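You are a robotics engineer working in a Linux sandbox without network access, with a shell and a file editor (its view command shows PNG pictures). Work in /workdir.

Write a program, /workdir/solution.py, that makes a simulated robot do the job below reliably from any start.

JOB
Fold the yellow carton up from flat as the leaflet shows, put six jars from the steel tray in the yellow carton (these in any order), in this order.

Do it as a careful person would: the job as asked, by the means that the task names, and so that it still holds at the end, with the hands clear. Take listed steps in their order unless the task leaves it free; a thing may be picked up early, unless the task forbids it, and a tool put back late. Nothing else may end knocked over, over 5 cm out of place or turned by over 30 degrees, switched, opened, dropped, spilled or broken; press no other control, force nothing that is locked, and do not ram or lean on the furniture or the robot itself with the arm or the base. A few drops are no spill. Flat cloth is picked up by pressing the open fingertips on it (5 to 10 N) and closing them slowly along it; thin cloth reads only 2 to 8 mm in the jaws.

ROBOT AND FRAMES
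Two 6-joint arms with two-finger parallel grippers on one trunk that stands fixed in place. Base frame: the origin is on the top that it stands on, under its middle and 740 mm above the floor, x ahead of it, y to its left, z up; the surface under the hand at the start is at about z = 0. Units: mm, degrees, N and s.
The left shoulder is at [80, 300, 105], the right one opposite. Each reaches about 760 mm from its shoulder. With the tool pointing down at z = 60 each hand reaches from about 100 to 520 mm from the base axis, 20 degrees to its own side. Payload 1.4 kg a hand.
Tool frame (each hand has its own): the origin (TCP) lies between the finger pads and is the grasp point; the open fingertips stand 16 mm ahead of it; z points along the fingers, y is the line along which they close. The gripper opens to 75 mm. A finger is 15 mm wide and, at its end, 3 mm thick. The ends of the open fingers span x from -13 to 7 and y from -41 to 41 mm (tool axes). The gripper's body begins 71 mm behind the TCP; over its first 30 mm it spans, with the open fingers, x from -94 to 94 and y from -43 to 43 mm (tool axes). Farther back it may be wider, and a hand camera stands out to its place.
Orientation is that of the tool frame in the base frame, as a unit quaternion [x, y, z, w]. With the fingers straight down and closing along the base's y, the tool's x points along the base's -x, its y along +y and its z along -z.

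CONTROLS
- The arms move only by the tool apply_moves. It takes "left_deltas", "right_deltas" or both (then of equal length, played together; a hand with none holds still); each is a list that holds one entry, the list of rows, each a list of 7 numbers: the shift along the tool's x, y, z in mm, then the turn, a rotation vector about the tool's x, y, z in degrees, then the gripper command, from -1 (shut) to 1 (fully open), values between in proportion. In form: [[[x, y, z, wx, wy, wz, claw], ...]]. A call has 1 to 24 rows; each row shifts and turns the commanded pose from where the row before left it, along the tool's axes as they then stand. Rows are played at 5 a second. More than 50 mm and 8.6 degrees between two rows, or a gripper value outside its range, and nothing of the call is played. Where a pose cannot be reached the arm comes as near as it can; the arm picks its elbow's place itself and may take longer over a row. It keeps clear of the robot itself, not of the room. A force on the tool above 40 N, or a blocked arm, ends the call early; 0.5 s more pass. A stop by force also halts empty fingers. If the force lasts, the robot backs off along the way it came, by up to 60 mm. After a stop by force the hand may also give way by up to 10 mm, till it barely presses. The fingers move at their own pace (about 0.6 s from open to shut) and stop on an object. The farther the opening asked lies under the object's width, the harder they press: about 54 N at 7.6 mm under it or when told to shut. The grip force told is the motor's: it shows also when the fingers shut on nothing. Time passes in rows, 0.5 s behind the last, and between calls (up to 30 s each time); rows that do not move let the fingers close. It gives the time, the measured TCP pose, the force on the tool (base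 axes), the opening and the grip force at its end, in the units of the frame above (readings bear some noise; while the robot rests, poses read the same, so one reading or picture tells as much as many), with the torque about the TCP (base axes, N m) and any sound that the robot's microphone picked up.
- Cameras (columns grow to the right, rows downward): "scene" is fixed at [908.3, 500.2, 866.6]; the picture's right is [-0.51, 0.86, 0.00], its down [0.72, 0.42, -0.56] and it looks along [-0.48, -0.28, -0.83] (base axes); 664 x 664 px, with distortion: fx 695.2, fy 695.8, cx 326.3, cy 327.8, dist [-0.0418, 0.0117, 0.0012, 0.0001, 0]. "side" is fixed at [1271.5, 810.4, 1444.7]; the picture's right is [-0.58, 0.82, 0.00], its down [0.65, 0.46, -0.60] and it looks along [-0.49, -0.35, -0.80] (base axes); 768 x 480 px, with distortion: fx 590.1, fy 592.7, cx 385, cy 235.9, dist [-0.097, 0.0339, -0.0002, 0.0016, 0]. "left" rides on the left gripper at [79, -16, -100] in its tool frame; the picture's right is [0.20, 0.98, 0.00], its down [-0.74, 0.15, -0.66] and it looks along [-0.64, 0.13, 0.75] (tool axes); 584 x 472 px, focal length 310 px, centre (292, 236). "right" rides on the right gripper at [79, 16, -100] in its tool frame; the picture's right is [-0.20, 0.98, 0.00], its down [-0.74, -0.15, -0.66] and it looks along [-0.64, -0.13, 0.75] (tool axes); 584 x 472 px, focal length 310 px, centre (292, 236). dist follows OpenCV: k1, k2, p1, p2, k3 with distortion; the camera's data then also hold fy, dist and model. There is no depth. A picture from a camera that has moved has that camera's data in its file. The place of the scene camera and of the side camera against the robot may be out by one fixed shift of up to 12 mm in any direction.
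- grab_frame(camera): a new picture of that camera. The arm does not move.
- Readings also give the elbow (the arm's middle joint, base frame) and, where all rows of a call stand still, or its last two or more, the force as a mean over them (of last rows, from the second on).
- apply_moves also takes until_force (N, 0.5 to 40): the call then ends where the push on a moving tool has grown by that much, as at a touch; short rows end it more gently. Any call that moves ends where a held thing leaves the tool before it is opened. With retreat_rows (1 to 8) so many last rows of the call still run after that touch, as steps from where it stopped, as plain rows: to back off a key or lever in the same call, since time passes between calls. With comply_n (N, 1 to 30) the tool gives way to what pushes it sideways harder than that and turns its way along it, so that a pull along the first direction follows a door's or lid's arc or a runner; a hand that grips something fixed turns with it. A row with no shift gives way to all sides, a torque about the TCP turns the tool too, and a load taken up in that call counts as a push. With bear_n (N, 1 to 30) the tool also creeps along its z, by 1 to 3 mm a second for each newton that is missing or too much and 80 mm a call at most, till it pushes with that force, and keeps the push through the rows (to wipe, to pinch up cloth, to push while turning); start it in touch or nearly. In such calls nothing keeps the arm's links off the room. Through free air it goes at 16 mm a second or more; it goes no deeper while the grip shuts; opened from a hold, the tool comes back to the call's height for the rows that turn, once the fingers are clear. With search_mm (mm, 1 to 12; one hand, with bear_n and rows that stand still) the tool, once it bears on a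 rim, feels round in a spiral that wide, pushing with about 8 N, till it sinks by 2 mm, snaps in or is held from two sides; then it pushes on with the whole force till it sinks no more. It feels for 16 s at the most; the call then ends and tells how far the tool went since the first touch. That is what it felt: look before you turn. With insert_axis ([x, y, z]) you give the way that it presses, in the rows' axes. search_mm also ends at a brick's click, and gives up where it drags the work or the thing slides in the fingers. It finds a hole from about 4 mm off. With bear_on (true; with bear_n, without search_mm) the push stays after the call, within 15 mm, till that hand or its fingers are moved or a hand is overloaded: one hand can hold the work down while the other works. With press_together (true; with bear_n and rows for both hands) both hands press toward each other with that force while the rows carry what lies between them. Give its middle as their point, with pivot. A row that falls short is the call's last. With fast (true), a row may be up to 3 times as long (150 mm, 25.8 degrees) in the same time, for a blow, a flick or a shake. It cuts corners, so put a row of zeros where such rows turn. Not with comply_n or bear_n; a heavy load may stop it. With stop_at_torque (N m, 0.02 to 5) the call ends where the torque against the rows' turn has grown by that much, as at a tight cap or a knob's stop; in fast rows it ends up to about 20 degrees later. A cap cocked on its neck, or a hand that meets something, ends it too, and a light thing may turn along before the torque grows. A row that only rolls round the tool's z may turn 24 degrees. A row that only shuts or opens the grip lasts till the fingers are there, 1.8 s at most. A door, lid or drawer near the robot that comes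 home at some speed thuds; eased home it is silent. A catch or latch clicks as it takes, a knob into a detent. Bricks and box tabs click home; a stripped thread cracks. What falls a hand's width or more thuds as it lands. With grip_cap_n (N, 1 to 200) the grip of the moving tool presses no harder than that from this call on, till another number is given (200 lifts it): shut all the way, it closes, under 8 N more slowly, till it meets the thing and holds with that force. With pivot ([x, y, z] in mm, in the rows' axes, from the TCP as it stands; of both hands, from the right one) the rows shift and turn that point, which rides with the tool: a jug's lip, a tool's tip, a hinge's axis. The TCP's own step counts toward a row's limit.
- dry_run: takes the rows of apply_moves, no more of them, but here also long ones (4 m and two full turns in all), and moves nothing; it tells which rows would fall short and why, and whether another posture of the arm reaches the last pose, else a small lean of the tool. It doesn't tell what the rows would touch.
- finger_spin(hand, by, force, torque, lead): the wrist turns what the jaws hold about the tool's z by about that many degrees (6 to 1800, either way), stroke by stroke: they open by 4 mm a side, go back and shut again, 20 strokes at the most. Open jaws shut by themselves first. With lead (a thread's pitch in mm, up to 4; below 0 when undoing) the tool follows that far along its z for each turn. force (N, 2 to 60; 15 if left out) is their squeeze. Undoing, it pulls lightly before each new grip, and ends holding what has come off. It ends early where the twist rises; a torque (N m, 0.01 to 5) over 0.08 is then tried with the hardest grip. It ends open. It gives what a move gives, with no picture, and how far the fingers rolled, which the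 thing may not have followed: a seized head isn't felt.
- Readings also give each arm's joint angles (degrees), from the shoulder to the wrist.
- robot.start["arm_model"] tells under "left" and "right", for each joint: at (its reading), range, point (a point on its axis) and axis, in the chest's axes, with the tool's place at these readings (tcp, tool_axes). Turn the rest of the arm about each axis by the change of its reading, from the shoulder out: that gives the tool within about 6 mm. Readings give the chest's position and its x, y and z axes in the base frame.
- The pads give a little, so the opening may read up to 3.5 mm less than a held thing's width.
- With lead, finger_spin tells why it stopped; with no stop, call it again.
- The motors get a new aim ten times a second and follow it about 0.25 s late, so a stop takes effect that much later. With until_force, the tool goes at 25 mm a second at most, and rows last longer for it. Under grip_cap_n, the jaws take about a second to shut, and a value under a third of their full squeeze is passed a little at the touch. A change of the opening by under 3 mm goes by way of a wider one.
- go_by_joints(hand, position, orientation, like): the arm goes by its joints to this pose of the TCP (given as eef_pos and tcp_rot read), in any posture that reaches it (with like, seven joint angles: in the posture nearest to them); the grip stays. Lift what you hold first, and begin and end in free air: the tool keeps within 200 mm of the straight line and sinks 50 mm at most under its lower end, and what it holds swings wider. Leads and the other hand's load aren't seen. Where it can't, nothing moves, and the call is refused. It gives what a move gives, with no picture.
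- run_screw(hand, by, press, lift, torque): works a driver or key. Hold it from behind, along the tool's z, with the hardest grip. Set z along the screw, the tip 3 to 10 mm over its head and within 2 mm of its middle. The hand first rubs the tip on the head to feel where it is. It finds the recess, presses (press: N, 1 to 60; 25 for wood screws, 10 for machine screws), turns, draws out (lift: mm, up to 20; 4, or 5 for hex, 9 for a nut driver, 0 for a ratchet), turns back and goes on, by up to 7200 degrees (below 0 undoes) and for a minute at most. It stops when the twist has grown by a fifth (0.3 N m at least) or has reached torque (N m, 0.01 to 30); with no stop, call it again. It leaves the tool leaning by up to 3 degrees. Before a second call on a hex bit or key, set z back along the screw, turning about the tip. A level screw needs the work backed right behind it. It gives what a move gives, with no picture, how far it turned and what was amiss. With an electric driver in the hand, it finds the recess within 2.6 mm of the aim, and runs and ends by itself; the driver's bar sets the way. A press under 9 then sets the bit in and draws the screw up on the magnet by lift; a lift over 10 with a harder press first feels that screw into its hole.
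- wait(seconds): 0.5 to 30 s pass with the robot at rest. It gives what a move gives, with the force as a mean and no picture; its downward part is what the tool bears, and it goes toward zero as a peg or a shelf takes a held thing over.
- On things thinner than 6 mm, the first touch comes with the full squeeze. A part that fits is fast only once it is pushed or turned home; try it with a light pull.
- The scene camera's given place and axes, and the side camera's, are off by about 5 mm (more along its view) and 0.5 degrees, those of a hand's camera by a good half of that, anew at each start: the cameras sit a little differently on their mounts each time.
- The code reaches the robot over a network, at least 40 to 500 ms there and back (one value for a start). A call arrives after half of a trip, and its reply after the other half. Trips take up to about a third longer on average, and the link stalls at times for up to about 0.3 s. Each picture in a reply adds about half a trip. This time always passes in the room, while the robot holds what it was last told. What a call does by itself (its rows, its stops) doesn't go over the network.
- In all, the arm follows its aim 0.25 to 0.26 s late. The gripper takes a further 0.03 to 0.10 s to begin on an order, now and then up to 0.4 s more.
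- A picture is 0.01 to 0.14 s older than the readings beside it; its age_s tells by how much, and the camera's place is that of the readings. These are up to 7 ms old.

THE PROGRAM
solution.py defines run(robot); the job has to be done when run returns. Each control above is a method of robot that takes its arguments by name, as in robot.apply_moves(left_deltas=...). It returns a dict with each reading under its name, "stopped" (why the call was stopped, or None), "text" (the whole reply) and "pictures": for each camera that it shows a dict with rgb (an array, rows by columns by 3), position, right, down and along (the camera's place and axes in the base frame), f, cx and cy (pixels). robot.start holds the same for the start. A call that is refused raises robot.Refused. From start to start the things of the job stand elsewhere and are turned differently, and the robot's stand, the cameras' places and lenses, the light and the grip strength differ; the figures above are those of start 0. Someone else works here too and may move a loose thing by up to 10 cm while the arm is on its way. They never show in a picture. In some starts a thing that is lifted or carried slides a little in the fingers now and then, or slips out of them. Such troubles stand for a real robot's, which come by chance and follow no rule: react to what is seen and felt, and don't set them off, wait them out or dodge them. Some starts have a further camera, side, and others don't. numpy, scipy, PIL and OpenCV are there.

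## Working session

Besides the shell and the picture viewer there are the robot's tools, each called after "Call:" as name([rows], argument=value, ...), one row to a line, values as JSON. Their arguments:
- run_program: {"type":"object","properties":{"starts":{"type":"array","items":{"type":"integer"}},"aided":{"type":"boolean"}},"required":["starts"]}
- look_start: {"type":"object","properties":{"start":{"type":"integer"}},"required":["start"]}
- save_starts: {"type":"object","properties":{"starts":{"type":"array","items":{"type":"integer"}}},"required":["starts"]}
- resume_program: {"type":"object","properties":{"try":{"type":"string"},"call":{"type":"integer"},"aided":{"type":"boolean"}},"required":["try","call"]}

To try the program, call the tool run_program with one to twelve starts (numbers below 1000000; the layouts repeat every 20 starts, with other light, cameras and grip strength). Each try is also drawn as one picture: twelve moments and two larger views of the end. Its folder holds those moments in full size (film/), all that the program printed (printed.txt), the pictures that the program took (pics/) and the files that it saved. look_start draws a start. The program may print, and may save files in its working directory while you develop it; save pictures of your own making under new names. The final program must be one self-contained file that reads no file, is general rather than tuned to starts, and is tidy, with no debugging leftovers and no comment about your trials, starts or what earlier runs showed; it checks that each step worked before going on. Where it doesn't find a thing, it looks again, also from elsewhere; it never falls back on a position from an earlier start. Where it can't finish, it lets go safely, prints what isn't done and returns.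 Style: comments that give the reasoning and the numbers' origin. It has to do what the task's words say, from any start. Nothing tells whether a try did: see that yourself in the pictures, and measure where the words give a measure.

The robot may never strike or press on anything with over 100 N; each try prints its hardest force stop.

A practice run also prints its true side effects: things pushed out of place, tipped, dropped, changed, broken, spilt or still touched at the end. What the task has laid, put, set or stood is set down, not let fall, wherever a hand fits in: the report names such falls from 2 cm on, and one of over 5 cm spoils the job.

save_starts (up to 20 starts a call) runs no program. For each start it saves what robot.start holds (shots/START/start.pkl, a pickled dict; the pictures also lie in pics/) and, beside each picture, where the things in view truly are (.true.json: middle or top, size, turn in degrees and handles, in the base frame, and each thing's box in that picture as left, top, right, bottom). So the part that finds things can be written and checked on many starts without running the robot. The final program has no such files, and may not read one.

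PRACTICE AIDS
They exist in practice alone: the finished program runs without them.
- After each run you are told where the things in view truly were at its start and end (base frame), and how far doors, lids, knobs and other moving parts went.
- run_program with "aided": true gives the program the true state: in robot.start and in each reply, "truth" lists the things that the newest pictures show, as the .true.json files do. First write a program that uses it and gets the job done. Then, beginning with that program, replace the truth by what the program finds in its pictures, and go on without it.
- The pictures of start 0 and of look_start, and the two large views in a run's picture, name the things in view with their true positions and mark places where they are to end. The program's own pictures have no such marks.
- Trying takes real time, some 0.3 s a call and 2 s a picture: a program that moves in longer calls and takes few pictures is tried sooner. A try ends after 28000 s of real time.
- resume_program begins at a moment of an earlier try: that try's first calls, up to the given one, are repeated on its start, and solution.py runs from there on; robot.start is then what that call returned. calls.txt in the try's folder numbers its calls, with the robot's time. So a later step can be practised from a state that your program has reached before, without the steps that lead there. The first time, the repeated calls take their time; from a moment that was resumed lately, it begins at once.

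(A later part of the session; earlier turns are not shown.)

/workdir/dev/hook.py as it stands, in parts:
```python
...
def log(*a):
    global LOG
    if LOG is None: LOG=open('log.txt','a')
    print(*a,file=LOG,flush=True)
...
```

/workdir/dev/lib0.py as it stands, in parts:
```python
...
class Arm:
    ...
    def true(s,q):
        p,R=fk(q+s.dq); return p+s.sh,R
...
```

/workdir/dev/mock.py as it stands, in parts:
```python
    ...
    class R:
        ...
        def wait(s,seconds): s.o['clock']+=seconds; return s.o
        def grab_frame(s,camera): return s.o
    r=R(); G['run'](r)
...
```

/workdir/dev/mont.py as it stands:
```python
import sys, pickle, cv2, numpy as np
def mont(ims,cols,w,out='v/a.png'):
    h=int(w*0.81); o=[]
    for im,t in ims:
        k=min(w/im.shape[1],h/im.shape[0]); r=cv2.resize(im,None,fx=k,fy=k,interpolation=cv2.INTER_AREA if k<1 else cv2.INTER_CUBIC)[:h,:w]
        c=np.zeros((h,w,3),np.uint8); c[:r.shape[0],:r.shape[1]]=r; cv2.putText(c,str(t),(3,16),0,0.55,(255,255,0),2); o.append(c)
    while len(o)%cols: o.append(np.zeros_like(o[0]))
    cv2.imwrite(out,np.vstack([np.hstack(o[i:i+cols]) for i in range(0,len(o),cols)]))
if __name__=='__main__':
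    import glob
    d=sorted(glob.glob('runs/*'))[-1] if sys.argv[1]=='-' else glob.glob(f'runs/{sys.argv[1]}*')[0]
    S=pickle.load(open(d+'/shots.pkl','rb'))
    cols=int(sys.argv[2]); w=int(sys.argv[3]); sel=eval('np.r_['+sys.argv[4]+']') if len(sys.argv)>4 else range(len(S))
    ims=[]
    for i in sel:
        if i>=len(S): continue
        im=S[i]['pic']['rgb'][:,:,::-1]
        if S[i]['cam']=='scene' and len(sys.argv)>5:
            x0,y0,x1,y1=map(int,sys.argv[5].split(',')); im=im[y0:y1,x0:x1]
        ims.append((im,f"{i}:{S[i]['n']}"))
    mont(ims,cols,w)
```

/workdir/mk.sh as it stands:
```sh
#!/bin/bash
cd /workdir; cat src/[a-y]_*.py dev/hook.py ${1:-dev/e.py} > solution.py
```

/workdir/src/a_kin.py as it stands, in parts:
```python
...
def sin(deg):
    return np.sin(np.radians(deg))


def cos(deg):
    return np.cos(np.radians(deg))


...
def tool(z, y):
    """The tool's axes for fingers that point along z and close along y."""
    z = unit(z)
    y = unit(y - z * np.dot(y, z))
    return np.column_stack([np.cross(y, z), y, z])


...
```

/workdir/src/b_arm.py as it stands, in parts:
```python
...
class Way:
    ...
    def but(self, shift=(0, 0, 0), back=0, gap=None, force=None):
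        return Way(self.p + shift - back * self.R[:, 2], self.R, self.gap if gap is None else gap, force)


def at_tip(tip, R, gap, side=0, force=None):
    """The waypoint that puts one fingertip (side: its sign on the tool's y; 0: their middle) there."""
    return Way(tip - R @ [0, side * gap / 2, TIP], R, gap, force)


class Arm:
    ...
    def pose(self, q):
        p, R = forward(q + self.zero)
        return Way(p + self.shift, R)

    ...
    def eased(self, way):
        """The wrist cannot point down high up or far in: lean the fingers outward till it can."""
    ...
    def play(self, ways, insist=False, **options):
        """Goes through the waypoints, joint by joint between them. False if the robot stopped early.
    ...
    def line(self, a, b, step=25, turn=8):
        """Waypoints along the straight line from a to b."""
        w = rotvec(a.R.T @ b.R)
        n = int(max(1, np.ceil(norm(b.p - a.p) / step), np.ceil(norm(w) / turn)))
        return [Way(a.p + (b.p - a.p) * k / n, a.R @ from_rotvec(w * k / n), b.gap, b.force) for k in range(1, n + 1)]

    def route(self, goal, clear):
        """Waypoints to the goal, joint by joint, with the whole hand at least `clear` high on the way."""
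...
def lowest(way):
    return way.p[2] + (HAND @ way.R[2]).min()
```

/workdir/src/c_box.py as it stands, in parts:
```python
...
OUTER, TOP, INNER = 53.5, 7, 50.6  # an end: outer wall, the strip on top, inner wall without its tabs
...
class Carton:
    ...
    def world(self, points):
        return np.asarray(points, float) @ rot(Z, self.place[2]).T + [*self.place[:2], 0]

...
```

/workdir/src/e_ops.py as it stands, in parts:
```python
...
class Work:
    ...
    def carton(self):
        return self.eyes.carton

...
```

```bash
cd /workdir
cat dev/cal1.py dev/cal2.py dev/cal3.py; python3 - <<'E'
import pickle,json,numpy as np
np.set_printoptions(precision=2,suppress=True,linewidth=200)
for s in range(20):
    d=pickle.load(open(f'shots/{s}/start.pkl','rb')); p=d['pictures']['scene']; T=json.load(open(f'shots/{s}/pics/000_scene.true.json'))['things']
    c=[t for t in T if t['name']=='yellow carton'][0]
    print(s,np.round(p['position']),np.array(p['along']),round(p['f']),p['rgb'].shape[:2],list(d['pictures']),c['size'],[t['size'] for t in T if t['name']=='jar'][:1],round(d['pictures']['left']['f']))
E
```

```text
import sys; sys.path.insert(0,'dev')
from lib0 import *
from mont import mont
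from scipy.optimize import least_squares
from scipy import ndimage as ndi
S=pickle.load(open('runs/003_start8/shots.pkl','rb'))
CR=rv(Z,-1.0); CP=np.array([293,197,0.])
def camof(p): return np.array(p['position']),np.column_stack([p['right'],p['down'],p['along']])
def proj(P,c,R,p):
    d=(P-c)@R; return np.column_stack([p['cx']+p['f']*d[:,0]/d[:,2],p['cy']+p['f']*d[:,1]/d[:,2]]),d[:,2]
def ortho(p,c,R,k=2.5):
    u,v=np.meshgrid(np.arange(-270,270,1/k),np.arange(165,-165,-1/k))
    P=np.column_stack([u.ravel(),v.ravel(),np.full(u.size,3.)])@CR.T+CP
    uv,z=proj(P,c,R,p); uv[z<0]=-9
    return cv2.remap(p['rgb'][:,:,::-1],uv[:,0].reshape(u.shape).astype('f4'),uv[:,1].reshape(u.shape).astype('f4'),cv2.INTER_CUBIC)
if __name__=='__main__':
    o=[]
    for i in (7,12,13,17):
        p=S[i]['pic']; im=ortho(p,*camof(p),k=1.4)
        for u in (-242,-130.5,0,130.5,242): cv2.line(im,(int((u+270)*1.4),0),(int((u+270)*1.4),999),(255,0,0),1)
        for v in (-145,-91.5,91.5,145): cv2.line(im,(0,int((v+165)*1.4)),(999,int((v+165)*1.4)),(255,0,0),1)
        o.append(im)
    cv2.imwrite('v/a.png',np.vstack([np.hstack(o[:2]),np.hstack(o[2:])]))
    p=S[0]['pic']; c,R=camof(p); print(S[0]['R'].T@(c-S[0]['p'])); np.set_printoptions(precision=4); print(S[0]['R'].T@R, {k:v for k,v in p.items() if k!='rgb'})
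import sys; sys.path.insert(0,'dev')
from cal1 import *
names='wallv wallu earv0 earu1 earv1 earu2 earv2 earvin outv outu inv inu tabu tabv0 tabv1 su0 su1 sv0 sv1'.split()
g0=np.array([145,130,143,190,139,212,127,93.5,91.5,184,87,241,244,33,66,123,127,31,68.])
def segs(g):
    wallv,wallu,earv0,earu1,earv1,earu2,earv2,earvin,outv,outu,inv,inu,tabu,tabv0,tabv1,su0,su1,sv0,sv1=g
    # counter-clockwise: material on the left
    L=[((wallu-4,wallv),(0,wallv),10),((earu1,earv1),(130,earv0),6),((earu2,earv2),(earu1,earv1),3),((earu2,earvin),(earu2,earv2),4),((190,earvin),(earu2-2,earvin),3),
       ((inu,inv),(214,inv),3),((inu,70),(inu,inv),2),((inu,0),(inu,28),3),((su0,sv0),(su0,sv1),4),((su1,sv1),(su1,sv0),4),((su0,sv1),(su1,sv1),1),((su1,sv0),(su0,sv0),1)]
    P=[];N=[]
    for a,b,n in L:
        a=np.array(a,float);b=np.array(b,float); d=unit(b-a); nn=np.array([d[1],-d[0]])
        for k in range(n):
            for su in (1,-1):
                for sv in (1,-1):
                    P.append([*((a+(b-a)*(k+.5)/n)*[su,sv]),3]); N.append([nn[0]*su,nn[1]*sv,0])
    return np.array(P),np.array(N)
def yel(rgb):
    f=cv2.GaussianBlur(rgb.astype('f4'),(0,0),0.6); return np.clip((np.minimum(f[...,0]*1.1,f[...,1]*1.2)-f[...,2])/(f.max(2)+15),0,0.6)
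allS=S[:23]
dark=np.mean([yel(s['pic']['rgb'])>0.45 for s in allS],0)
FM=np.zeros((472,584),np.uint8)
cv2.fillPoly(FM,[np.array([(207,168),(22,325),(60,440),(60,472),(475,472),(530,405),(470,315),(378,198),(352,290),(352,368),(290,368),(285,395),(175,388),(214,200)])],1)
FM=cv2.dilate(FM,np.ones((9,9)))
def match(Yi,p,c,R,g,rad):
    P,N=segs(g); W=P@CR.T+CP; uv,z=proj(W,c,R,p); T=np.cross(Z,N)@CR.T
    t=proj(W+T,c,R,p)[0]-uv; n=np.column_stack([t[:,1],-t[:,0]]); n/=np.linalg.norm(n,axis=1)[:,None]
    sg=np.sign(np.sum((proj(W+N@CR.T,c,R,p)[0]-uv)*n,1)); n*=sg[:,None]
    s=np.arange(-rad,rad+.1,.25); Q=uv[:,None]+s[None,:,None]*n[:,None]
    val=ndi.map_coordinates(Yi,[Q[...,1],Q[...,0]],order=1,cval=np.nan); m=ndi.map_coordinates(FM,[Q[...,1],Q[...,0]],order=0,cval=1).max(1)
    gr=ndi.gaussian_filter1d(np.nan_to_num(val),3,axis=1,order=1)*-4
    k=(gr*np.exp(-(s/rad)**2*.5)).argmax(1); ok=(z>30)&(m==0)&(gr[np.arange(len(k)),k]>0.07)&~np.isnan(val).any(1)
    # edges that face the camera show their lower rim
    face=np.sum((c-W)*(N@CR.T),1)>0
    return ok,Q[np.arange(len(k)),k],n,face
def resid(x,g,c,R,p,M):
    ok,Q,n,face=M; P,N=segs(g); P[face,2]=0
    uv,z=proj(P@CR.T+CP,c+x[:3],rmat(x[3:])@R,p); return np.sum((uv-Q)*n,1)[ok]
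if __name__=='__main__':
    Yi=[yel(s['pic']['rgb']) for s in allS]; xs=np.zeros((23,6)); g=g0.copy()
    for it,rad in enumerate((30,20,12,6,4,3)):
        Ms=[]
        for i,s in enumerate(allS):
            p=s['pic']; c,R=camof(p); x=xs[i]
            for rep in range(2):
                M=match(Yi[i],p,c+x[:3],rmat(x[3:])@R,g,rad)
                if rad>10: M=(M[0]&(np.abs(segs(g)[0][:,0]-125)>4)&(np.abs(segs(g)[0][:,0]+125)>4),)+M[1:]
                x=least_squares(lambda x:np.r_[resid(x,g,c,R,p,M),x[:3]/12,x[3:]/4],x,loss='soft_l1',f_scale=0.5 if rad<10 else 2).x
            xs[i]=x; Ms.append(M)
        if it>=3:
            def F(v):
                gg=v[:19]; o=[(gg-g0)*0.05,[(gg[0]-145)*30]]
                for i,s in enumerate(allS):
                    x=v[19+6*i:25+6*i]; o+= [resid(x,gg,*camof(s['pic']),s['pic'],Ms[i]),x[:3]/12,x[3:]/4]
                return np.concatenate(o)
            r=least_squares(F,np.r_[g,xs.ravel()],loss='soft_l1',f_scale=0.5,max_nfev=6); g=r.x[:19]; xs=r.x[19:].reshape(-1,6)
    print(dict(zip(names,g.round(1).tolist())))
    for i,s in enumerate(allS):
        r=resid(xs[i],g,*camof(s['pic']),s['pic'],Ms[i]); print(i,xs[i],len(r),np.median(abs(r)).round(2))
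    pickle.dump((g,xs,Ms),open('dev/cal2.pkl','wb'))
    acc=[]
    for i,s in enumerate(allS):
        p=dict(s['pic']); c,R=camof(p); rgb=p['rgb'].astype('f4'); rgb[FM>0]=np.nan; p['rgb']=rgb
        im=ortho(p,c+xs[i,:3],rmat(xs[i,3:])@R,k=2.6); im[im.sum(2)==0]=np.nan; acc.append(im.astype('f2'))
    im=np.nan_to_num(np.nanmedian(np.array(acc).astype('f4'),0)).clip(0,255).astype('u1'); cv2.imwrite('v/a.png',im)
import sys; sys.path.insert(0,'dev')
from cal2 import *
g=np.array([144.4,127.3,142,190,138,214.6,127,94.4,92.7,184,86.5,241.6,244.5,32,65,122,126.7,30.4,67.])
_,xs,_=pickle.load(open('dev/cal2.pkl','rb'))
P0,N0=segs(g)
import cal2; cal2.segs=lambda g:(P0.copy(),N0)
Yi=[yel(s['pic']['rgb']) for s in allS]
use=[i for i in range(23) if i!=18]; Ms={}
for i in use:
    p=allS[i]['pic']; c,R=camof(p); x=xs[i]
    for rep in range(2):
        M=match(Yi[i],p,c+x[:3],rmat(x[3:])@R,g,3)
        x=least_squares(lambda x:np.r_[resid(x,g,c,R,p,M),x[:3]/30,x[3:]/10],x,loss='soft_l1',f_scale=0.5).x
    xs[i]=x; Ms[i]=M
s=allS[0]; c,R=camof(s['pic']); mc=s['R'].T@(c-s['p']); mR=s['R'].T@R
def grav(q):
    p,R,O,A=fk(q,True)
    m=[(1.2,(O[1]+O[2])/2,1),(1.0,(O[2]+O[3])/2,2),(0.45,O[4],3),(0.9,O[4]+R@[0,0,70],5)]
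    return np.array([sum(np.cross((c-O[j])/1e3,-9.81*Z*w)@A[j] for w,c,last in m if last>=j) for j in range(6)])
def model(v,s,i):
    q=s['q']+v[:6]+v[12:18]*G[i]+v[21:27]*np.sign(G[i])*(abs(G[i])>0.02)
    p,R=fk(q); c=p+R@(mc+v[6:9]); Rc=R@rmat(v[9:12])@mR
    Rb=rv(Z,v[20]); c=Rb@(c-CP)+CP+[v[18],v[19],0]; return c,Rb@Rc
G={i:grav(allS[i]['q']) for i in use}
np.set_printoptions(precision=2)
for name,w in (('offs',[0]*6+[1e3]*12),('offs+sag',[0]*6+[0]*6+[1e3]*6),('all',[0]*18)):
    def F(v,show=False):
        o=[]
        for i in use:
            s=allS[i]; c0,R0=camof(s['pic']); c,R=model(v,s,i); ct=c0+xs[i,:3]; Rt=rmat(xs[i,3:])@R0
            o.append(np.r_[(c+R@mR.T@-mc)-(ct+Rt@mR.T@-mc),rvec(R@Rt.T)*3])
        o=np.array(o)
        if show: print(name,'rms',np.sqrt((o**2).mean(0))/[1,1,1,3,3,3], 'max',abs(o).max(0)/[1,1,1,3,3,3])
        return np.r_[o.ravel(),v[:6]/5,v[6:9]/3,v[9:12]/.5,v[12:18]*(np.array(w[6:12])+.3),v[21:27]*(np.array(w[12:])+.5),v[18:21]/.4]
    v=least_squares(F,np.zeros(27),loss='soft_l1').x; F(v,True); print(' dq',v[:6],'mount',v[6:12],'\n sag',v[12:18],'bl',v[21:],'blank',v[18:21])
print(np.array([G[i] for i in use]).std(0))
0 [908. 500. 867.] [-0.48 -0.28 -0.83] 695 (664, 664) ['scene', 'right', 'left', 'side'] [261.0, 183.0, 3.0] [[52.0, 52.0, 100.0]] 310
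1 [1008.  550. 1189.] [-0.43 -0.28 -0.86] 848 (664, 664) ['scene', 'right', 'left', 'side'] [261.0, 183.0, 3.0] [[52.0, 52.0, 100.0]] 310
2 [948. 395. 823.] [-0.57 -0.2  -0.8 ] 746 (664, 664) ['scene', 'right', 'left', 'side'] [261.0, 183.0, 3.0] [[52.0, 52.0, 100.0]] 310
3 [1253.  363.  669.] [-0.8  -0.09 -0.59] 696 (664, 664) ['scene', 'right', 'left', 'side'] [261.0, 183.0, 3.0] [[52.0, 52.0, 100.0]] 310
4 [1067.  400.  795.] [-0.66 -0.15 -0.73] 753 (664, 664) ['scene', 'right', 'left', 'side'] [261.0, 183.0, 3.0] [[52.0, 52.0, 100.0]] 310
5 [866. 553. 912.] [-0.41 -0.3  -0.86] 674 (664, 664) ['scene', 'right', 'left', 'side'] [261.0, 183.0, 3.0] [[52.0, 52.0, 100.0]] 310
6 [1176.  656.  671.] [-0.65 -0.45 -0.62] 743 (664, 664) ['scene', 'right', 'left', 'side'] [261.0, 183.0, 3.0] [[52.0, 52.0, 100.0]] 310
7 [1044.  512.  798.] [-0.58 -0.33 -0.74] 784 (664, 664) ['scene', 'right', 'left', 'side'] [261.0, 183.0, 3.0] [[52.0, 52.0, 100.0]] 310
8 [1100.  499.  779.] [-0.64 -0.25 -0.72] 797 (664, 664) ['scene', 'right', 'left', 'side'] [261.0, 183.0, 3.0] [[52.0, 52.0, 100.0]] 310
9 [1080.  -78.  747.] [-0.61  0.31 -0.73] 671 (664, 664) ['scene', 'right', 'left', 'side'] [261.0, 183.0, 3.0] [[52.0, 52.0, 100.0]] 310
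10 [1159.  521.  651.] [-0.73 -0.32 -0.6 ] 800 (664, 664) ['scene', 'right', 'left', 'side'] [261.0, 183.0, 3.0] [[52.0, 52.0, 100.0]] 310
11 [1024.  441.  704.] [-0.62 -0.33 -0.71] 642 (664, 664) ['scene', 'right', 'left', 'side'] [261.0, 183.0, 3.0] [[52.0, 52.0, 100.0]] 310
12 [1122.  140.  768.] [-0.68  0.16 -0.71] 699 (664, 664) ['scene', 'right', 'left', 'side'] [261.0, 183.0, 3.0] [[52.0, 52.0, 100.0]] 310
13 [1156.  491.  664.] [-0.72 -0.27 -0.63] 688 (664, 664) ['scene', 'right', 'left', 'side'] [261.0, 183.0, 3.0] [[52.0, 52.0, 100.0]] 310
14 [1432.  239.  984.] [-0.73  0.05 -0.68] 848 (664, 664) ['scene', 'right', 'left', 'side'] [261.0, 183.0, 3.0] [[52.0, 52.0, 100.0]] 310
15 [1119.  744.  939.] [-0.58 -0.44 -0.69] 848 (664, 664) ['scene', 'right', 'left', 'side'] [261.0, 183.0, 3.0] [[52.0, 52.0, 100.0]] 310
16 [1052.  376.  839.] [-0.63 -0.12 -0.77] 747 (664, 664) ['scene', 'right', 'left', 'side'] [261.0, 183.0, 3.0] [[52.0, 52.0, 100.0]] 310
17 [1173.  860.  922.] [-0.58 -0.49 -0.65] 848 (664, 664) ['scene', 'right', 'left', 'side'] [261.0, 183.0, 3.0] [[52.0, 52.0, 100.0]] 310
18 [937. 488. 756.] [-0.59 -0.37 -0.71] 626 (664, 664) ['scene', 'right', 'left', 'side'] [261.0, 183.0, 3.0] [[52.0, 52.0, 100.0]] 310
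19 [1331. -235. 1049.] [-0.6   0.37 -0.71] 848 (664, 664) ['scene', 'right', 'left', 'side'] [261.0, 183.0, 3.0] [[52.0, 52.0, 100.0]] 310
```

```bash
cd /workdir && python3 - <<'E'
import pickle,sys
sys.path.insert(0,'dev')
from mont import mont
import cv2,numpy as np
ims=[cv2.resize(pickle.load(open(f'shots/{s}/start.pkl','rb'))['pictures']['scene']['rgb'][:,:,::-1],(380,380),interpolation=cv2.INTER_AREA) for s in range(20)]
for i,im in enumerate(ims): cv2.putText(im,str(i),(3,16),0,0.6,(255,255,0),2)
cv2.imwrite('v/a.png',np.vstack([np.hstack(ims[i:i+5]) for i in range(0,20,5)]))
E
```

```text
(no output)
```

View /workdir/v/a.png

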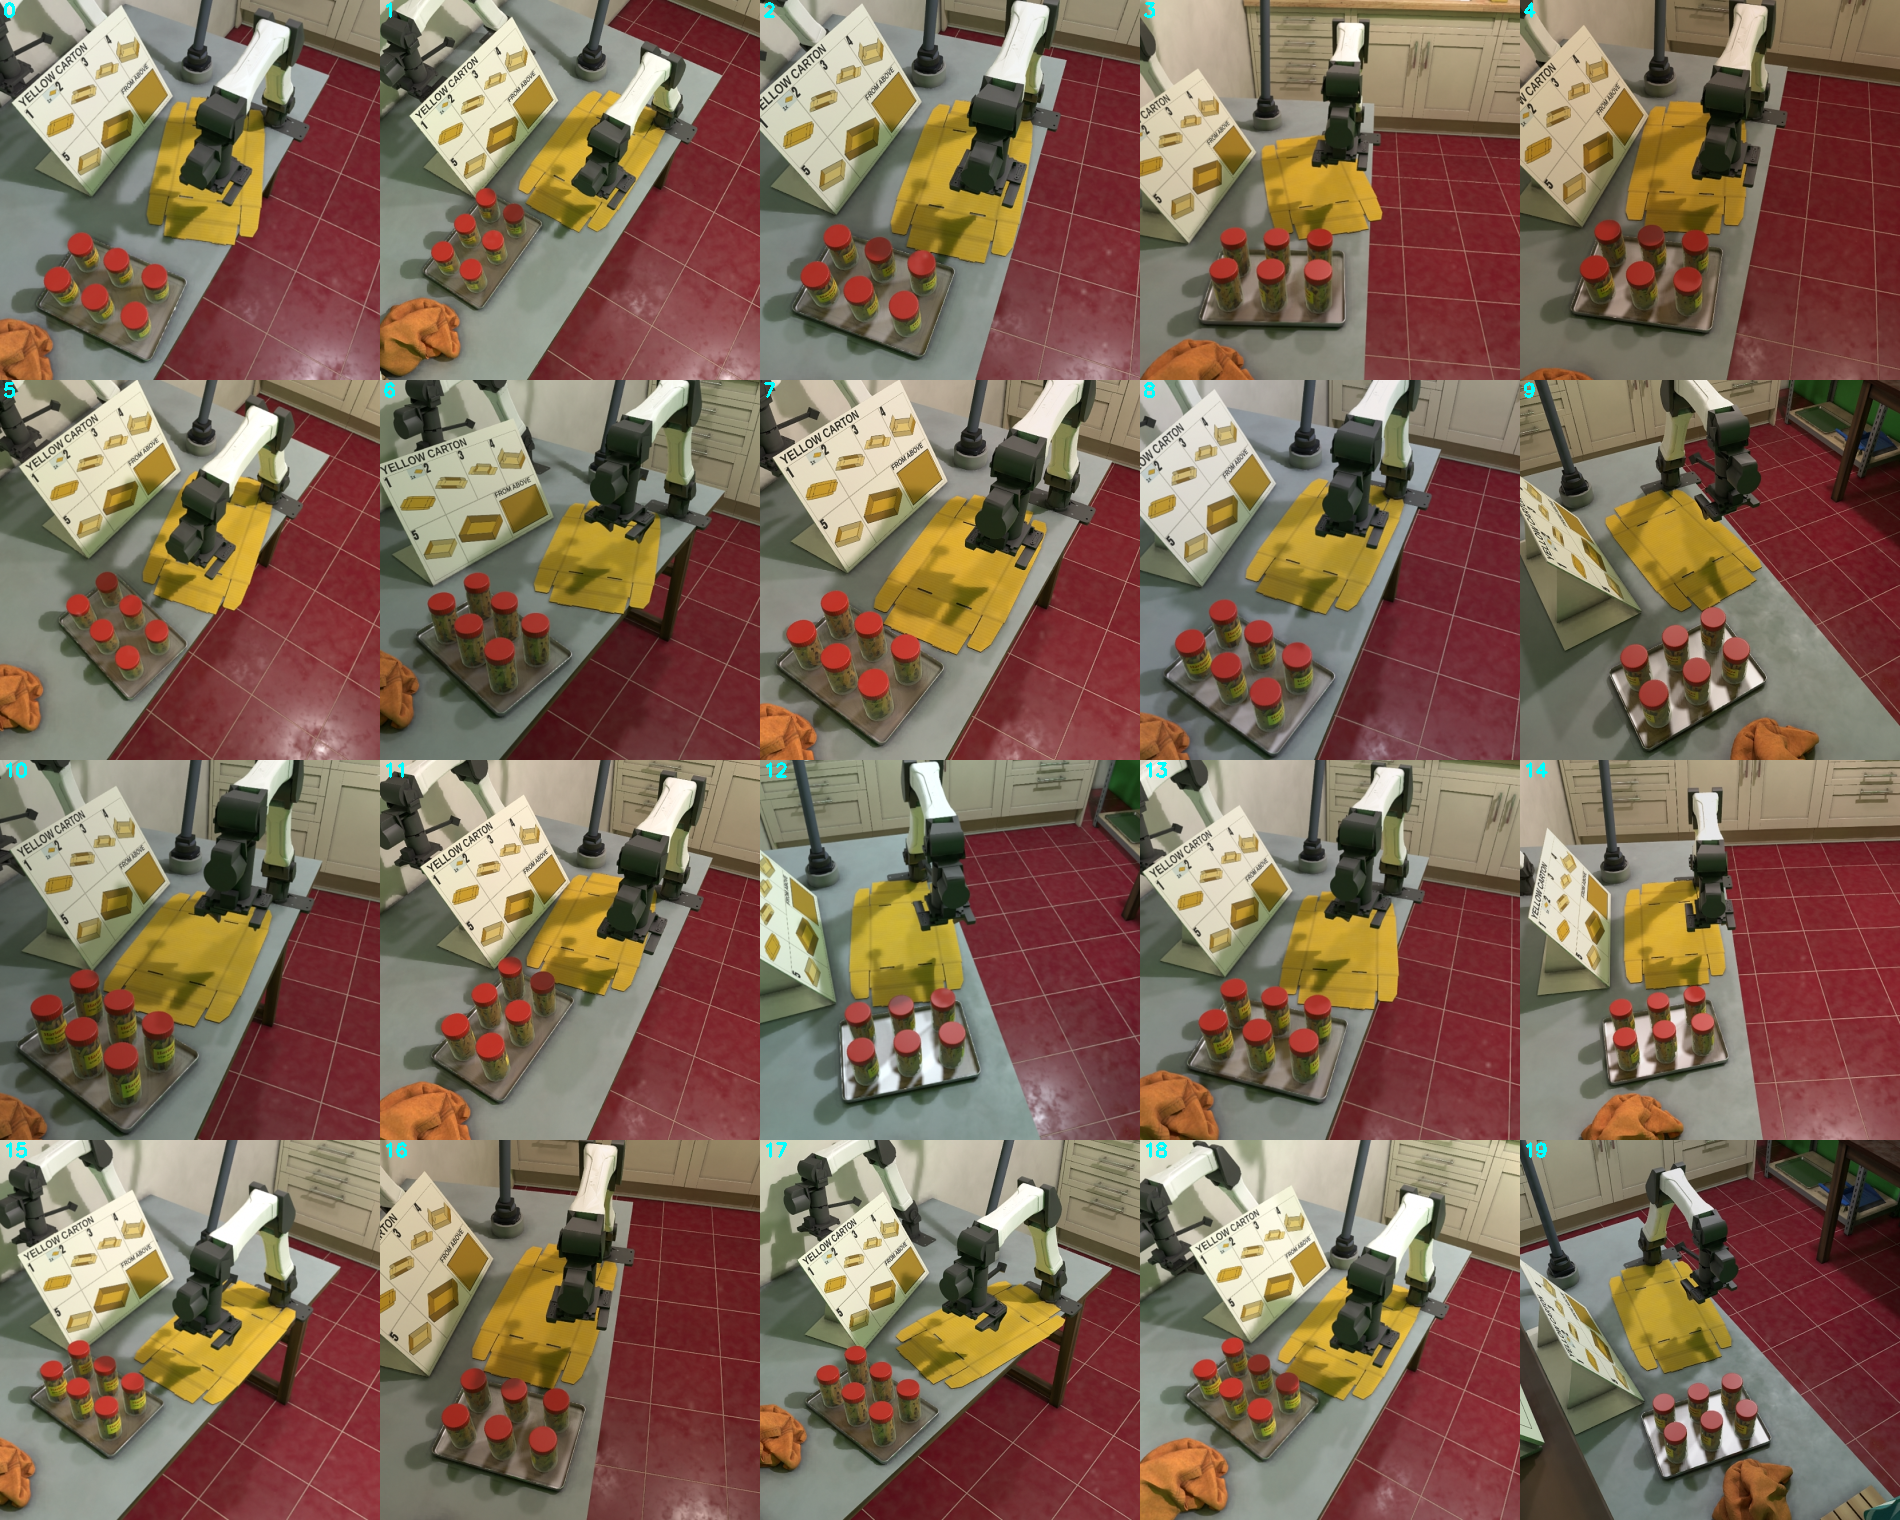

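```bash
cd /workdir && cat > dev/e.py <<'E'
VIEWS=[[-18,17,100,82,41,48], [-27,5,96,79,48,103], [-25,-5,80,80,50,90], [-12,-36,124,82,53,79], [10,-40,110,84,90,0], [40,1,106,82,105,-9]]
@guard
def run(w,arm,spy):
    arm.zero=np.zeros(6); arm.shift=np.zeros(3)
    for i,q in enumerate(VIEWS):
        way=arm.pose(np.array(q,float)); log(way.p, lowest(way), way.p+way.R@[79,-16,-100])
        arm.play(arm.route(way,110)+[way])
        spy.grab_frame(camera='left')
        if i in (2,3): spy.grab_frame(camera='scene')
    for k,R in ((0,tool(-Z,Y)),(1,tool([0.3,-0.6,-1],Y))):
        down=at_tip(w.carton.world([60*k,0,3]),R,0)
        up=arm.eased(down.but(35*Z))
        arm.play(arm.route(up,40)+arm.line(up,down.but(force=-8*Z),12)+[down.but(force=-8*Z)])
        SHOTS.append(dict(cam='touch',q=arm.q,n=spy.n))
        arm.play([up])
E
./mk.sh; python3 dev/mock.py 3,9 2>&1 | tail -3; sed -i 's/def grab_frame(s,camera): return s.o/def grab_frame(s,camera): return s.o/' dev/mock.py; cat /tmp/mock/log.txt | cut -c1-100
```

```text
3 25s  real 1
9 25s  real 1
   look: guess [0. 0. 0.] -> [ 331.  206. -352.] 
[355.8 241.6 159.5] 123.07689496925389 [346.3 270.  284.4]
1 4s run p [356 242 159] e [0 0 0] f [ 2 -1  0] g 75.0 | [ 331  206 -352]   
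[396.6 310.9 211.2] 184.70954450043465 [420.7 337.  334.7]
3 6s run p [397 311 211] e [0 0 0] f [ 2 -1  0] g 75.0 | [ 331  206 -352]   
[383.4 295.7 332.5] 296.46116322584555 [346.2 282.5 454.7]
5 8s run p [383 296 332] e [0 0 0] f [ 2 -1  0] g 75.0 | [ 331  206 -352]   
[215.8 195.5 207.6] 176.2219331069258 [195.5 186.9 334.1]
8 10s run p [216 196 208] e [0 0 0] f [ 2 -1  0] g 75.0 | [ 331  206 -352]   
[183.9 278.2 212.1] 194.69438279263412 [ 68.  282.3 267.4]
11 14s run p [184 278 212] e [0 0 0] f [ 2 -1  0] g 75.0 | [ 331  206 -352]   
[242.9 211.4 131.5] 104.37862263053397 [174.7 230.5 238.6]
13 17s run p [243 211 132] e [0 0 0] f [ 2 -1  0] g 75.0 | [ 331  206 -352]   
15 20s run p [327 209   8] e [0 0 0] f [ 2 -1  0] g 2 | [ 331  206 -352]   
16 21s run p [331 206  54] e [0 0 0] f [ 2 -1  0] g 2 | [ 331  206 -352]   
17 24s run p [374 233  -4] e [0 0 0] f [ 2 -1  0] g 2 | [ 331  206 -352]   
18 25s run p [386 222  51] e [0 0 0] f [ 2 -1  0] g 2 | [ 331  206 -352]   
real 1
```

Call:
run_program(starts=[3,9,12,17], aided=true)

```text
start 3: the program ran to its end; ended at 28 s after 18 calls; force stops 0; side effects: none; picture: runs/024_start3/film.png
truly, at the start (base frame, mm): yellow carton middle [315.0, 213.0, 2.0], turned -161.0 degrees; jar middle [757.0, 192.0, 54.0], turned 8.0 degrees; yellow carton inside top [316.0, 210.0, 3.0], turned -161.0 degrees; jar middle [664.0, 272.0, 54.0], turned -9.0 degrees; jar middle [750.0, 279.0, 54.0], turned 13.0 degrees; jar middle [765.0, 104.0, 54.0], turned -1.0 degrees; jar middle [672.0, 184.0, 54.0], turned 24.0 degrees; jar middle [680.0, 96.0, 54.0], turned 16.0 degrees; yellow carton left outer wall middle [464.0, 264.0, 2.0], turned to 0.0 degrees (shut 90.0, open 0.0); yellow carton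 left front ear middle [438.0, 378.0, 2.0], turned to 0.0 degrees (shut 90.0, open 0.0); yellow carton left wall top middle [493.0, 273.0, 2.0], turned to 0.0 degrees (shut 90.0, open 0.0); yellow carton left inner wall middle [520.0, 282.0, 2.0], turned to 0.0 degrees (shut 90.0, open 0.0); yellow carton front wall middle [277.0, 325.0, 2.0], turned to 0.0 degrees (shut 90.0, open 0.0); leaflet middle [394.0, -113.0, 133.0], turned 173.0 degrees; yellow carton left back ear middle [512.0, 157.0, 2.0], turned to 0.0 degrees (shut 90.0, open 0.0); yellow carton back wall middle [353.0, 101.0, 2.0], turned to 0.0 degrees (shut 90.0, open 0.0)
truly, at the end (base frame, mm): yellow carton middle [315.0, 213.0, 2.0], turned -161.0 degrees; jar middle [757.0, 192.0, 54.0], turned 8.0 degrees; yellow carton inside top [316.0, 209.0, 3.0], turned -161.0 degrees; jar middle [664.0, 272.0, 54.0], turned -9.0 degrees; jar middle [750.0, 279.0, 54.0], turned 13.0 degrees; jar middle [765.0, 104.0, 54.0], turned -1.0 degrees; jar middle [672.0, 184.0, 54.0], turned 24.0 degrees; jar middle [680.0, 96.0, 54.0], turned 16.0 degrees; yellow carton left outer wall middle [464.0, 263.0, 2.0], turned to 0.0 degrees (shut 90.0, open 0.0); yellow carton front wall middle [277.0, 325.0, 2.0], turned to 0.0 degrees (shut 90.0, open 0.0); yellow carton left wall top middle [493.0, 273.0, 2.0], turned to -0.0 degrees (shut 90.0, open 0.0); yellow carton back wall middle [353.0, 101.0, 2.0], turned to 0.0 degrees (shut 90.0, open 0.0); yellow carton left front ear middle [438.0, 378.0, 2.0], turned to 0.0 degrees (shut 90.0, open 0.0); yellow carton left inner wall middle [521.0, 282.0, 2.0], turned to -0.0 degrees (shut 90.0, open 0.0); yellow carton left back ear middle [513.0, 156.0, 2.0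], turned to 0.0 degrees (shut 90.0, open 0.0); leaflet middle [394.0, -113.0, 133.0], turned 173.0 degrees
truly, parts that move: yellow carton left outer wall turns from 90 (shut) to 0 (open) degrees: 0 at the start, 0 to 0 on the way, 0 at the end; yellow carton left front ear turns from 90 (shut) to 0 (open) degrees: 0 at the start, 0 to 0 on the way, 0 at the end; yellow carton left wall top turns from 90 (shut) to 0 (open) degrees: 0 at the start, 0 to 0 on the way, -0 at the end; yellow carton left inner wall turns from 90 (shut) to 0 (open) degrees: 0 at the start, 0 to 0 on the way, -0 at the end; yellow carton front wall turns from 90 (shut) to 0 (open) degrees: 0 at the start, 0 to 0 on the way, 0 at the end; yellow carton left back ear turns from 90 (shut) to 0 (open) degrees: 0 at the start, 0 to 0 on the way, 0 at the end; yellow carton back wall turns from 90 (shut) to 0 (open) degrees: 0 at the start, 0 to 0 on the way, 0 at the end; yellow carton right outer wall turns from 90 (shut) to 0 (open) degrees: 0 at the start, 0 to 0 on the way, 0 at the end

start 9: the program ran to its end; ended at 31 s after 18 calls; force stops 0; side effects: none; picture: runs/024_start9/film.png
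truly, at the start (base frame, mm): yellow carton middle [331.0, 206.0, 2.0], turned -172.0 degrees; jar middle [766.0, 54.0, 54.0], turned 7.0 degrees; yellow carton inside top [332.0, 202.0, 3.0], turned -172.0 degrees; jar middle [680.0, 49.0, 54.0], turned 23.0 degrees; jar middle [761.0, 142.0, 54.0], turned 12.0 degrees; jar middle [686.0, -39.0, 54.0], turned 15.0 degrees; jar middle [675.0, 137.0, 54.0], turned -10.0 degrees; jar middle [772.0, -34.0, 54.0], turned -2.0 degrees; yellow carton front wall middle [315.0, 323.0, 2.0], turned to 0.0 degrees (shut 90.0, open 0.0); yellow carton left front ear middle [482.0, 345.0, 2.0], turned to 0.0 degrees (shut 90.0, open 0.0); yellow carton left outer wall middle [487.0, 228.0, 2.0], turned to 0.0 degrees (shut 90.0, open 0.0); yellow carton left wall top middle [517.0, 232.0, 2.0], turned to 0.0 degrees (shut 90.0, open 0.0); yellow carton left inner wall middle [546.0, 236.0, 2.0], turned to 0.0 degrees (shut 90.0, open 0.0); leaflet middle [323.0, -94.0, 133.0], turned -173.0 degrees; yellow carton back wall middle [348.0, 89.0, 2.0], turned to 0.0 degrees (shut 90.0, open 0.0); yellow carton left back ear middle [515.0, 114.0, 2.0], turned to 0.0 degrees (shut 90.0, open 0.0)
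truly, at the end (base frame, mm): yellow carton middle [332.0, 206.0, 2.0], turned -172.0 degrees; jar middle [766.0, 54.0, 54.0], turned 7.0 degrees; yellow carton inside top [332.0, 202.0, 3.0], turned -172.0 degrees; jar middle [680.0, 49.0, 54.0], turned 23.0 degrees; jar middle [761.0, 142.0, 54.0], turned 12.0 degrees; jar middle [686.0, -39.0, 54.0], turned 15.0 degrees; jar middle [675.0, 137.0, 54.0], turned -10.0 degrees; jar middle [772.0, -34.0, 54.0], turned -2.0 degrees; yellow carton left outer wall middle [487.0, 228.0, 2.0], turned to 0.0 degrees (shut 90.0, open 0.0); yellow carton front wall middle [315.0, 323.0, 2.0], turned to 0.0 degrees (shut 90.0, open 0.0); yellow carton left wall top middle [517.0, 232.0, 2.0], turned to -0.0 degrees (shut 90.0, open 0.0); yellow carton back wall middle [348.0, 89.0, 2.0], turned to 0.0 degrees (shut 90.0, open 0.0); yellow carton left front ear middle [483.0, 345.0, 2.0], turned to 0.0 degrees (shut 90.0, open 0.0); yellow carton left inner wall middle [546.0, 236.0, 2.0], turned to -0.0 degrees (shut 90.0, open 0.0); yellow carton left back ear middle [515.0, 114.0, 2.0], turned to 0.0 degrees (shut 90.0, open 0.0); yellow carton right outer wall middle [176.0, 184.0, 2.0], turned to 0.0 degrees (shut 90.0, open 0.0)
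truly, parts that move: yellow carton front wall turns from 90 (shut) to 0 (open) degrees: 0 at the start, 0 to 0 on the way, 0 at the end; yellow carton left front ear turns from 90 (shut) to 0 (open) degrees: 0 at the start, 0 to 0 on the way, 0 at the end; yellow carton left outer wall turns from 90 (shut) to 0 (open) degrees: 0 at the start, 0 to 0 on the way, 0 at the end; yellow carton left wall top turns from 90 (shut) to 0 (open) degrees: 0 at the start, 0 to 0 on the way, -0 at the end; yellow carton left inner wall turns from 90 (shut) to 0 (open) degrees: 0 at the start, 0 to 0 on the way, -0 at the end; yellow carton back wall turns from 90 (shut) to 0 (open) degrees: 0 at the start, 0 to 0 on the way, 0 at the end; yellow carton left back ear turns from 90 (shut) to 0 (open) degrees: 0 at the start, 0 to 0 on the way, 0 at the end; yellow carton right outer wall turns from 90 (shut) to 0 (open) degrees: 0 at the start, 0 to 0 on the way, 0 at the end

start 12: the program ran to its end; ended at 27 s after 18 calls; force stops 0; side effects: none; picture: runs/024_start12/film.png
truly, at the start (base frame, mm): yellow carton middle [310.0, 212.0, 2.0], turned 174.0 degrees; jar middle [713.0, 252.0, 54.0], turned -170.0 degrees; yellow carton inside top [309.0, 208.0, 3.0], turned 174.0 degrees; jar middle [625.0, 77.0, 54.0], turned -173.0 degrees; jar middle [627.0, 253.0, 54.0], turned 173.0 degrees; jar middle [626.0, 165.0, 54.0], turned -178.0 degrees; jar middle [712.0, 164.0, 54.0], turned -162.0 degrees; jar middle [711.0, 76.0, 54.0], turned 165.0 degrees; yellow carton front wall middle [321.0, 330.0, 2.0], turned to 0.0 degrees (shut 90.0, open 0.0); yellow carton left front ear middle [489.0, 312.0, 2.0], turned to 0.0 degrees (shut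 90.0, open 0.0); yellow carton left outer wall middle [466.0, 197.0, 2.0], turned to 0.0 degrees (shut 90.0, open 0.0); yellow carton left wall top middle [496.0, 194.0, 2.0], turned to 0.0 degrees (shut 90.0, open 0.0); yellow carton left inner wall middle [525.0, 191.0, 2.0], turned to 0.0 degrees (shut 90.0, open 0.0); leaflet middle [315.0, -97.0, 133.0], turned -174.0 degrees; yellow carton back wall middle [298.0, 95.0, 2.0], turned to 0.0 degrees (shut 90.0, open 0.0); yellow carton left back ear middle [466.0, 80.0, 2.0], turned to 0.0 degrees (shut 90.0, open 0.0)
truly, at the end (base frame, mm): yellow carton middle [311.0, 212.0, 2.0], turned 174.0 degrees; jar middle [713.0, 252.0, 54.0], turned -170.0 degrees; yellow carton inside top [310.0, 208.0, 3.0], turned 174.0 degrees; jar middle [625.0, 77.0, 54.0], turned -173.0 degrees; jar middle [627.0, 253.0, 54.0], turned 173.0 degrees; jar middle [626.0, 165.0, 54.0], turned -178.0 degrees; jar middle [712.0, 164.0, 54.0], turned -162.0 degrees; jar middle [711.0, 76.0, 54.0], turned 165.0 degrees; yellow carton left outer wall middle [467.0, 196.0, 2.0], turned to 0.0 degrees (shut 90.0, open 0.0); yellow carton front wall middle [322.0, 329.0, 2.0], turned to 0.0 degrees (shut 90.0, open 0.0); yellow carton left wall top middle [497.0, 193.0, 2.0], turned to -0.0 degrees (shut 90.0, open 0.0); yellow carton back wall middle [299.0, 94.0, 2.0], turned to 0.0 degrees (shut 90.0, open 0.0); yellow carton left front ear middle [490.0, 311.0, 2.0], turned to 0.0 degrees (shut 90.0, open 0.0); yellow carton left inner wall middle [526.0, 190.0, 2.0], turned to -0.0 degrees (shut 90.0, open 0.0); yellow carton left back ear middle [468.0, 79.0, 2.0], turned to 0.0 degrees (shut 90.0, open 0.0); yellow carton right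 outer wall middle [154.0, 227.0, 2.0], turned to 0.0 degrees (shut 90.0, open 0.0)
truly, parts that move: yellow carton front wall turns from 90 (shut) to 0 (open) degrees: 0 at the start, 0 to 0 on the way, 0 at the end; yellow carton left front ear turns from 90 (shut) to 0 (open) degrees: 0 at the start, 0 to 0 on the way, 0 at the end; yellow carton left outer wall turns from 90 (shut) to 0 (open) degrees: 0 at the start, 0 to 0 on the way, 0 at the end; yellow carton left wall top turns from 90 (shut) to 0 (open) degrees: 0 at the start, 0 to 0 on the way, -0 at the end; yellow carton left inner wall turns from 90 (shut) to 0 (open) degrees: 0 at the start, 0 to 0 on the way, -0 at the end; yellow carton back wall turns from 90 (shut) to 0 (open) degrees: 0 at the start, 0 to 0 on the way, 0 at the end; yellow carton left back ear turns from 90 (shut) to 0 (open) degrees: 0 at the start, 0 to 0 on the way, 0 at the end; yellow carton right outer wall turns from 90 (shut) to 0 (open) degrees: 0 at the start, 0 to 0 on the way, 0 at the end

start 17: the program ran to its end; ended at 24 s after 18 calls; force stops 0; side effects: none; picture: runs/024_start17/film.png
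truly, at the start (base frame, mm): yellow carton middle [314.0, 231.0, 2.0], turned 169.0 degrees; jar middle [679.0, 297.0, 54.0], turned -13.0 degrees; yellow carton inside top [313.0, 227.0, 3.0], turned 169.0 degrees; jar middle [683.0, 121.0, 54.0], turned 12.0 degrees; jar middle [767.0, 210.0, 54.0], turned 4.0 degrees; jar middle [681.0, 209.0, 54.0], turned 20.0 degrees; jar middle [765.0, 298.0, 54.0], turned 9.0 degrees; jar middle [769.0, 122.0, 54.0], turned -5.0 degrees; yellow carton front wall middle [336.0, 347.0, 2.0], turned to 0.0 degrees (shut 90.0, open 0.0); yellow carton left front ear middle [502.0, 314.0, 2.0], turned to 0.0 degrees (shut 90.0, open 0.0); yellow carton left outer wall middle [469.0, 201.0, 2.0], turned to 0.0 degrees (shut 90.0, open 0.0); yellow carton left wall top middle [498.0, 196.0, 2.0], turned to 0.0 degrees (shut 90.0, open 0.0); yellow carton left inner wall middle [527.0, 190.0, 2.0], turned to 0.0 degrees (shut 90.0, open 0.0); leaflet middle [437.0, -106.0, 133.0], turned -164.0 degrees; yellow carton back wall middle [292.0, 115.0, 2.0], turned to 0.0 degrees (shut 90.0, open 0.0); yellow carton left back ear middle [458.0, 84.0, 2.0], turned to 0.0 degrees (shut 90.0, open 0.0)
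truly, at the end (base frame, mm): yellow carton middle [314.0, 230.0, 2.0], turned 169.0 degrees; jar middle [679.0, 297.0, 54.0], turned -13.0 degrees; yellow carton inside top [314.0, 226.0, 3.0], turned 169.0 degrees; jar middle [683.0, 121.0, 54.0], turned 12.0 degrees; jar middle [767.0, 210.0, 54.0], turned 4.0 degrees; jar middle [681.0, 209.0, 54.0], turned 20.0 degrees; jar middle [765.0, 298.0, 54.0], turned 9.0 degrees; jar middle [769.0, 122.0, 54.0], turned -5.0 degrees; yellow carton left outer wall middle [469.0, 201.0, 2.0], turned to 0.0 degrees (shut 90.0, open 0.0); yellow carton front wall middle [336.0, 346.0, 2.0], turned to 0.0 degrees (shut 90.0, open 0.0); yellow carton left wall top middle [498.0, 195.0, 2.0], turned to -0.0 degrees (shut 90.0, open 0.0); yellow carton back wall middle [292.0, 114.0, 2.0], turned to 0.0 degrees (shut 90.0, open 0.0); yellow carton left front ear middle [502.0, 313.0, 2.0], turned to 0.0 degrees (shut 90.0, open 0.0); yellow carton left inner wall middle [527.0, 190.0, 2.0], turned to -0.0 degrees (shut 90.0, open 0.0); yellow carton left back ear middle [458.0, 84.0, 2.0], turned to 0.0 degrees (shut 90.0, open 0.0); leaflet middle [437.0, -106.0, 133.0], turned -164.0 degrees
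truly, parts that move: yellow carton front wall turns from 90 (shut) to 0 (open) degrees: 0 at the start, 0 to 0 on the way, 0 at the end; yellow carton left front ear turns from 90 (shut) to 0 (open) degrees: 0 at the start, 0 to 0 on the way, 0 at the end; yellow carton left outer wall turns from 90 (shut) to 0 (open) degrees: 0 at the start, 0 to 0 on the way, 0 at the end; yellow carton left wall top turns from 90 (shut) to 0 (open) degrees: 0 at the start, 0 to 0 on the way, -0 at the end; yellow carton left inner wall turns from 90 (shut) to 0 (open) degrees: 0 at the start, 0 to 0 on the way, -0 at the end; yellow carton back wall turns from 90 (shut) to 0 (open) degrees: 0 at the start, 0 to 0 on the way, 0 at the end; yellow carton left back ear turns from 90 (shut) to 0 (open) degrees: 0 at the start, 0 to 0 on the way, 0 at the end; yellow carton right front ear turns from 90 (shut) to 0 (open) degrees: 0 at the start, 0 to 0 on the way, 0 at the end
```

```bash
cd /workdir; for d in $(ls -d runs/* | tail -4); do echo $d $(stat -c '%w %y' $d/log.txt | cut -c12-19,47-55) $(tail -1 $d/log.txt); done; ./L
```

```text
runs/024_start12 20:46:51 20:47:55 real 65
runs/024_start17 20:46:47 20:47:51 real 64
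runs/024_start3 20:46:50 20:47:54 real 65
runs/024_start9 20:46:51 20:48:00 real 70
 look: guess [0. 0. 0.] -> [331. 206. -352.] 
[355.8 241.6 159.5] 123.07689496925389 [346.3 270. 284.4]
1 4s run p [355 242 158] e [-1 0 -1] f [1 0 0] g 75.2 | [331 206 -352] 
[396.6 310.9 211.2] 184.70954450043465 [420.7 337. 334.7]
3 7s run p [397 309 210] e [0 -2 -1] f [0 0 -1] g 75.2 | [331 206 -352] 
[383.4 295.7 332.5] 296.46116322584555 [346.2 282.5 454.7]
5 10s run p [386 297 332] e [3 2 -1] f [-1 0 -2] g 75.2 | [331 206 -352] 
[215.8 195.5 207.6] 176.2219331069258 [195.5 186.9 334.1]
8 13s run p [216 196 210] e [0 0 2] f [-2 2 -2] g 75.2 | [331 206 -352] 
[183.9 278.2 212.1] 194.69438279263412 [68. 282.3 267.4]
11 18s run p [185 278 210] e [1 0 -2] f [2 -2 2] g 75.2 | [331 206 -352] 
[242.9 211.4 131.5] 104.37862263053397 [174.7 230.5 238.6]
13 21s run p [241 213 132] e [-2 2 1] f [0 1 0] g 75.2 | [331 206 -352] 
15 25s run p [326 208 19] e [0 -1 11] f [1 -1 8] g 0.0 | [331 206 -352] 
16 26s run p [330 205 54] e [-1 -1 0] f [1 0 -3] g 0.0 | [331 206 -352] 
17 29s run p [375 230 18] e [1 -3 23] f [0 4 14] g 0.0 | [331 206 -352] 
18 30s run p [385 222 50] e [-1 0 -1] f [1 0 -3] g 0.0 | [332 206 -352] 
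real 70
```

```bash
cd /workdir
python3 - <<'E'
import pickle,sys,json
sys.path.insert(0,'dev')
from mont import mont
import cv2,numpy as np
ims=[]
for st in (3,9,17):
    S=pickle.load(open(f'runs/024_start{st}/shots.pkl','rb'))
    ims+=[(s['pic']['rgb'][:,:,::-1],f"{st}:{i}") for i,s in enumerate(S) if s['cam']=='left']
mont(ims,6,310)
print({k:v for k,v in S[0]['pic'].items() if k!='rgb'})
for s in range(20):
    T=json.load(open(f'shots/{s}/pics/000_scene.true.json'))['things']
    l=[t for t in T if t['name']=='leaflet']
    if l:
        l=l[0]; a=np.radians(l['yaw']-180); c=np.array(l['centre'][:2]); print(s,[(c+np.array([[np.cos(a),-np.sin(a)],[np.sin(a),np.cos(a)]])@[u,96.5]).round().astype(int).tolist() for u in(-210,210)],end='; ')
E
```

```text
{'position': array([347.7, 268.8, 281.7]), 'right': array([-0.9961,  0.0325, -0.0813]), 'down': array([ 0.0466,  0.9828, -0.1786]), 'along': array([ 0.0741, -0.1816, -0.9805]), 'f': 309.8, 'cx': 292.0, 'cy': 236.0, 'age_s': 0.037}
0 [[131, -10], [551, 5]]; 1 [[170, -18], [590, -18]]; 2 [[114, 22], [531, -29]]; 3 [[197, 8], [614, -43]]; 4 [[146, 9], [566, -13]]; 5 [[136, 16], [556, 1]]; 6 [[302, 12], [719, -39]]; 7 [[130, -4], [549, -33]]; 8 [[149, -27], [569, -12]]; 9 [[103, -24], [520, 27]]; 10 [[116, 3], [536, 18]]; 11 [[150, -6], [570, -6]]; 12 [[96, -23], [514, 21]]; 13 [[177, 2], [597, 9]]; 14 [[114, -7], [533, 22]]; 15 [[170, -18], [590, -18]]; 16 [[150, -2], [569, -31]]; 17 [[209, -71], [612, 45]]; 18 [[62, -18], [482, -25]]; 19 [[172, 10], [592, 11]]; 
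```

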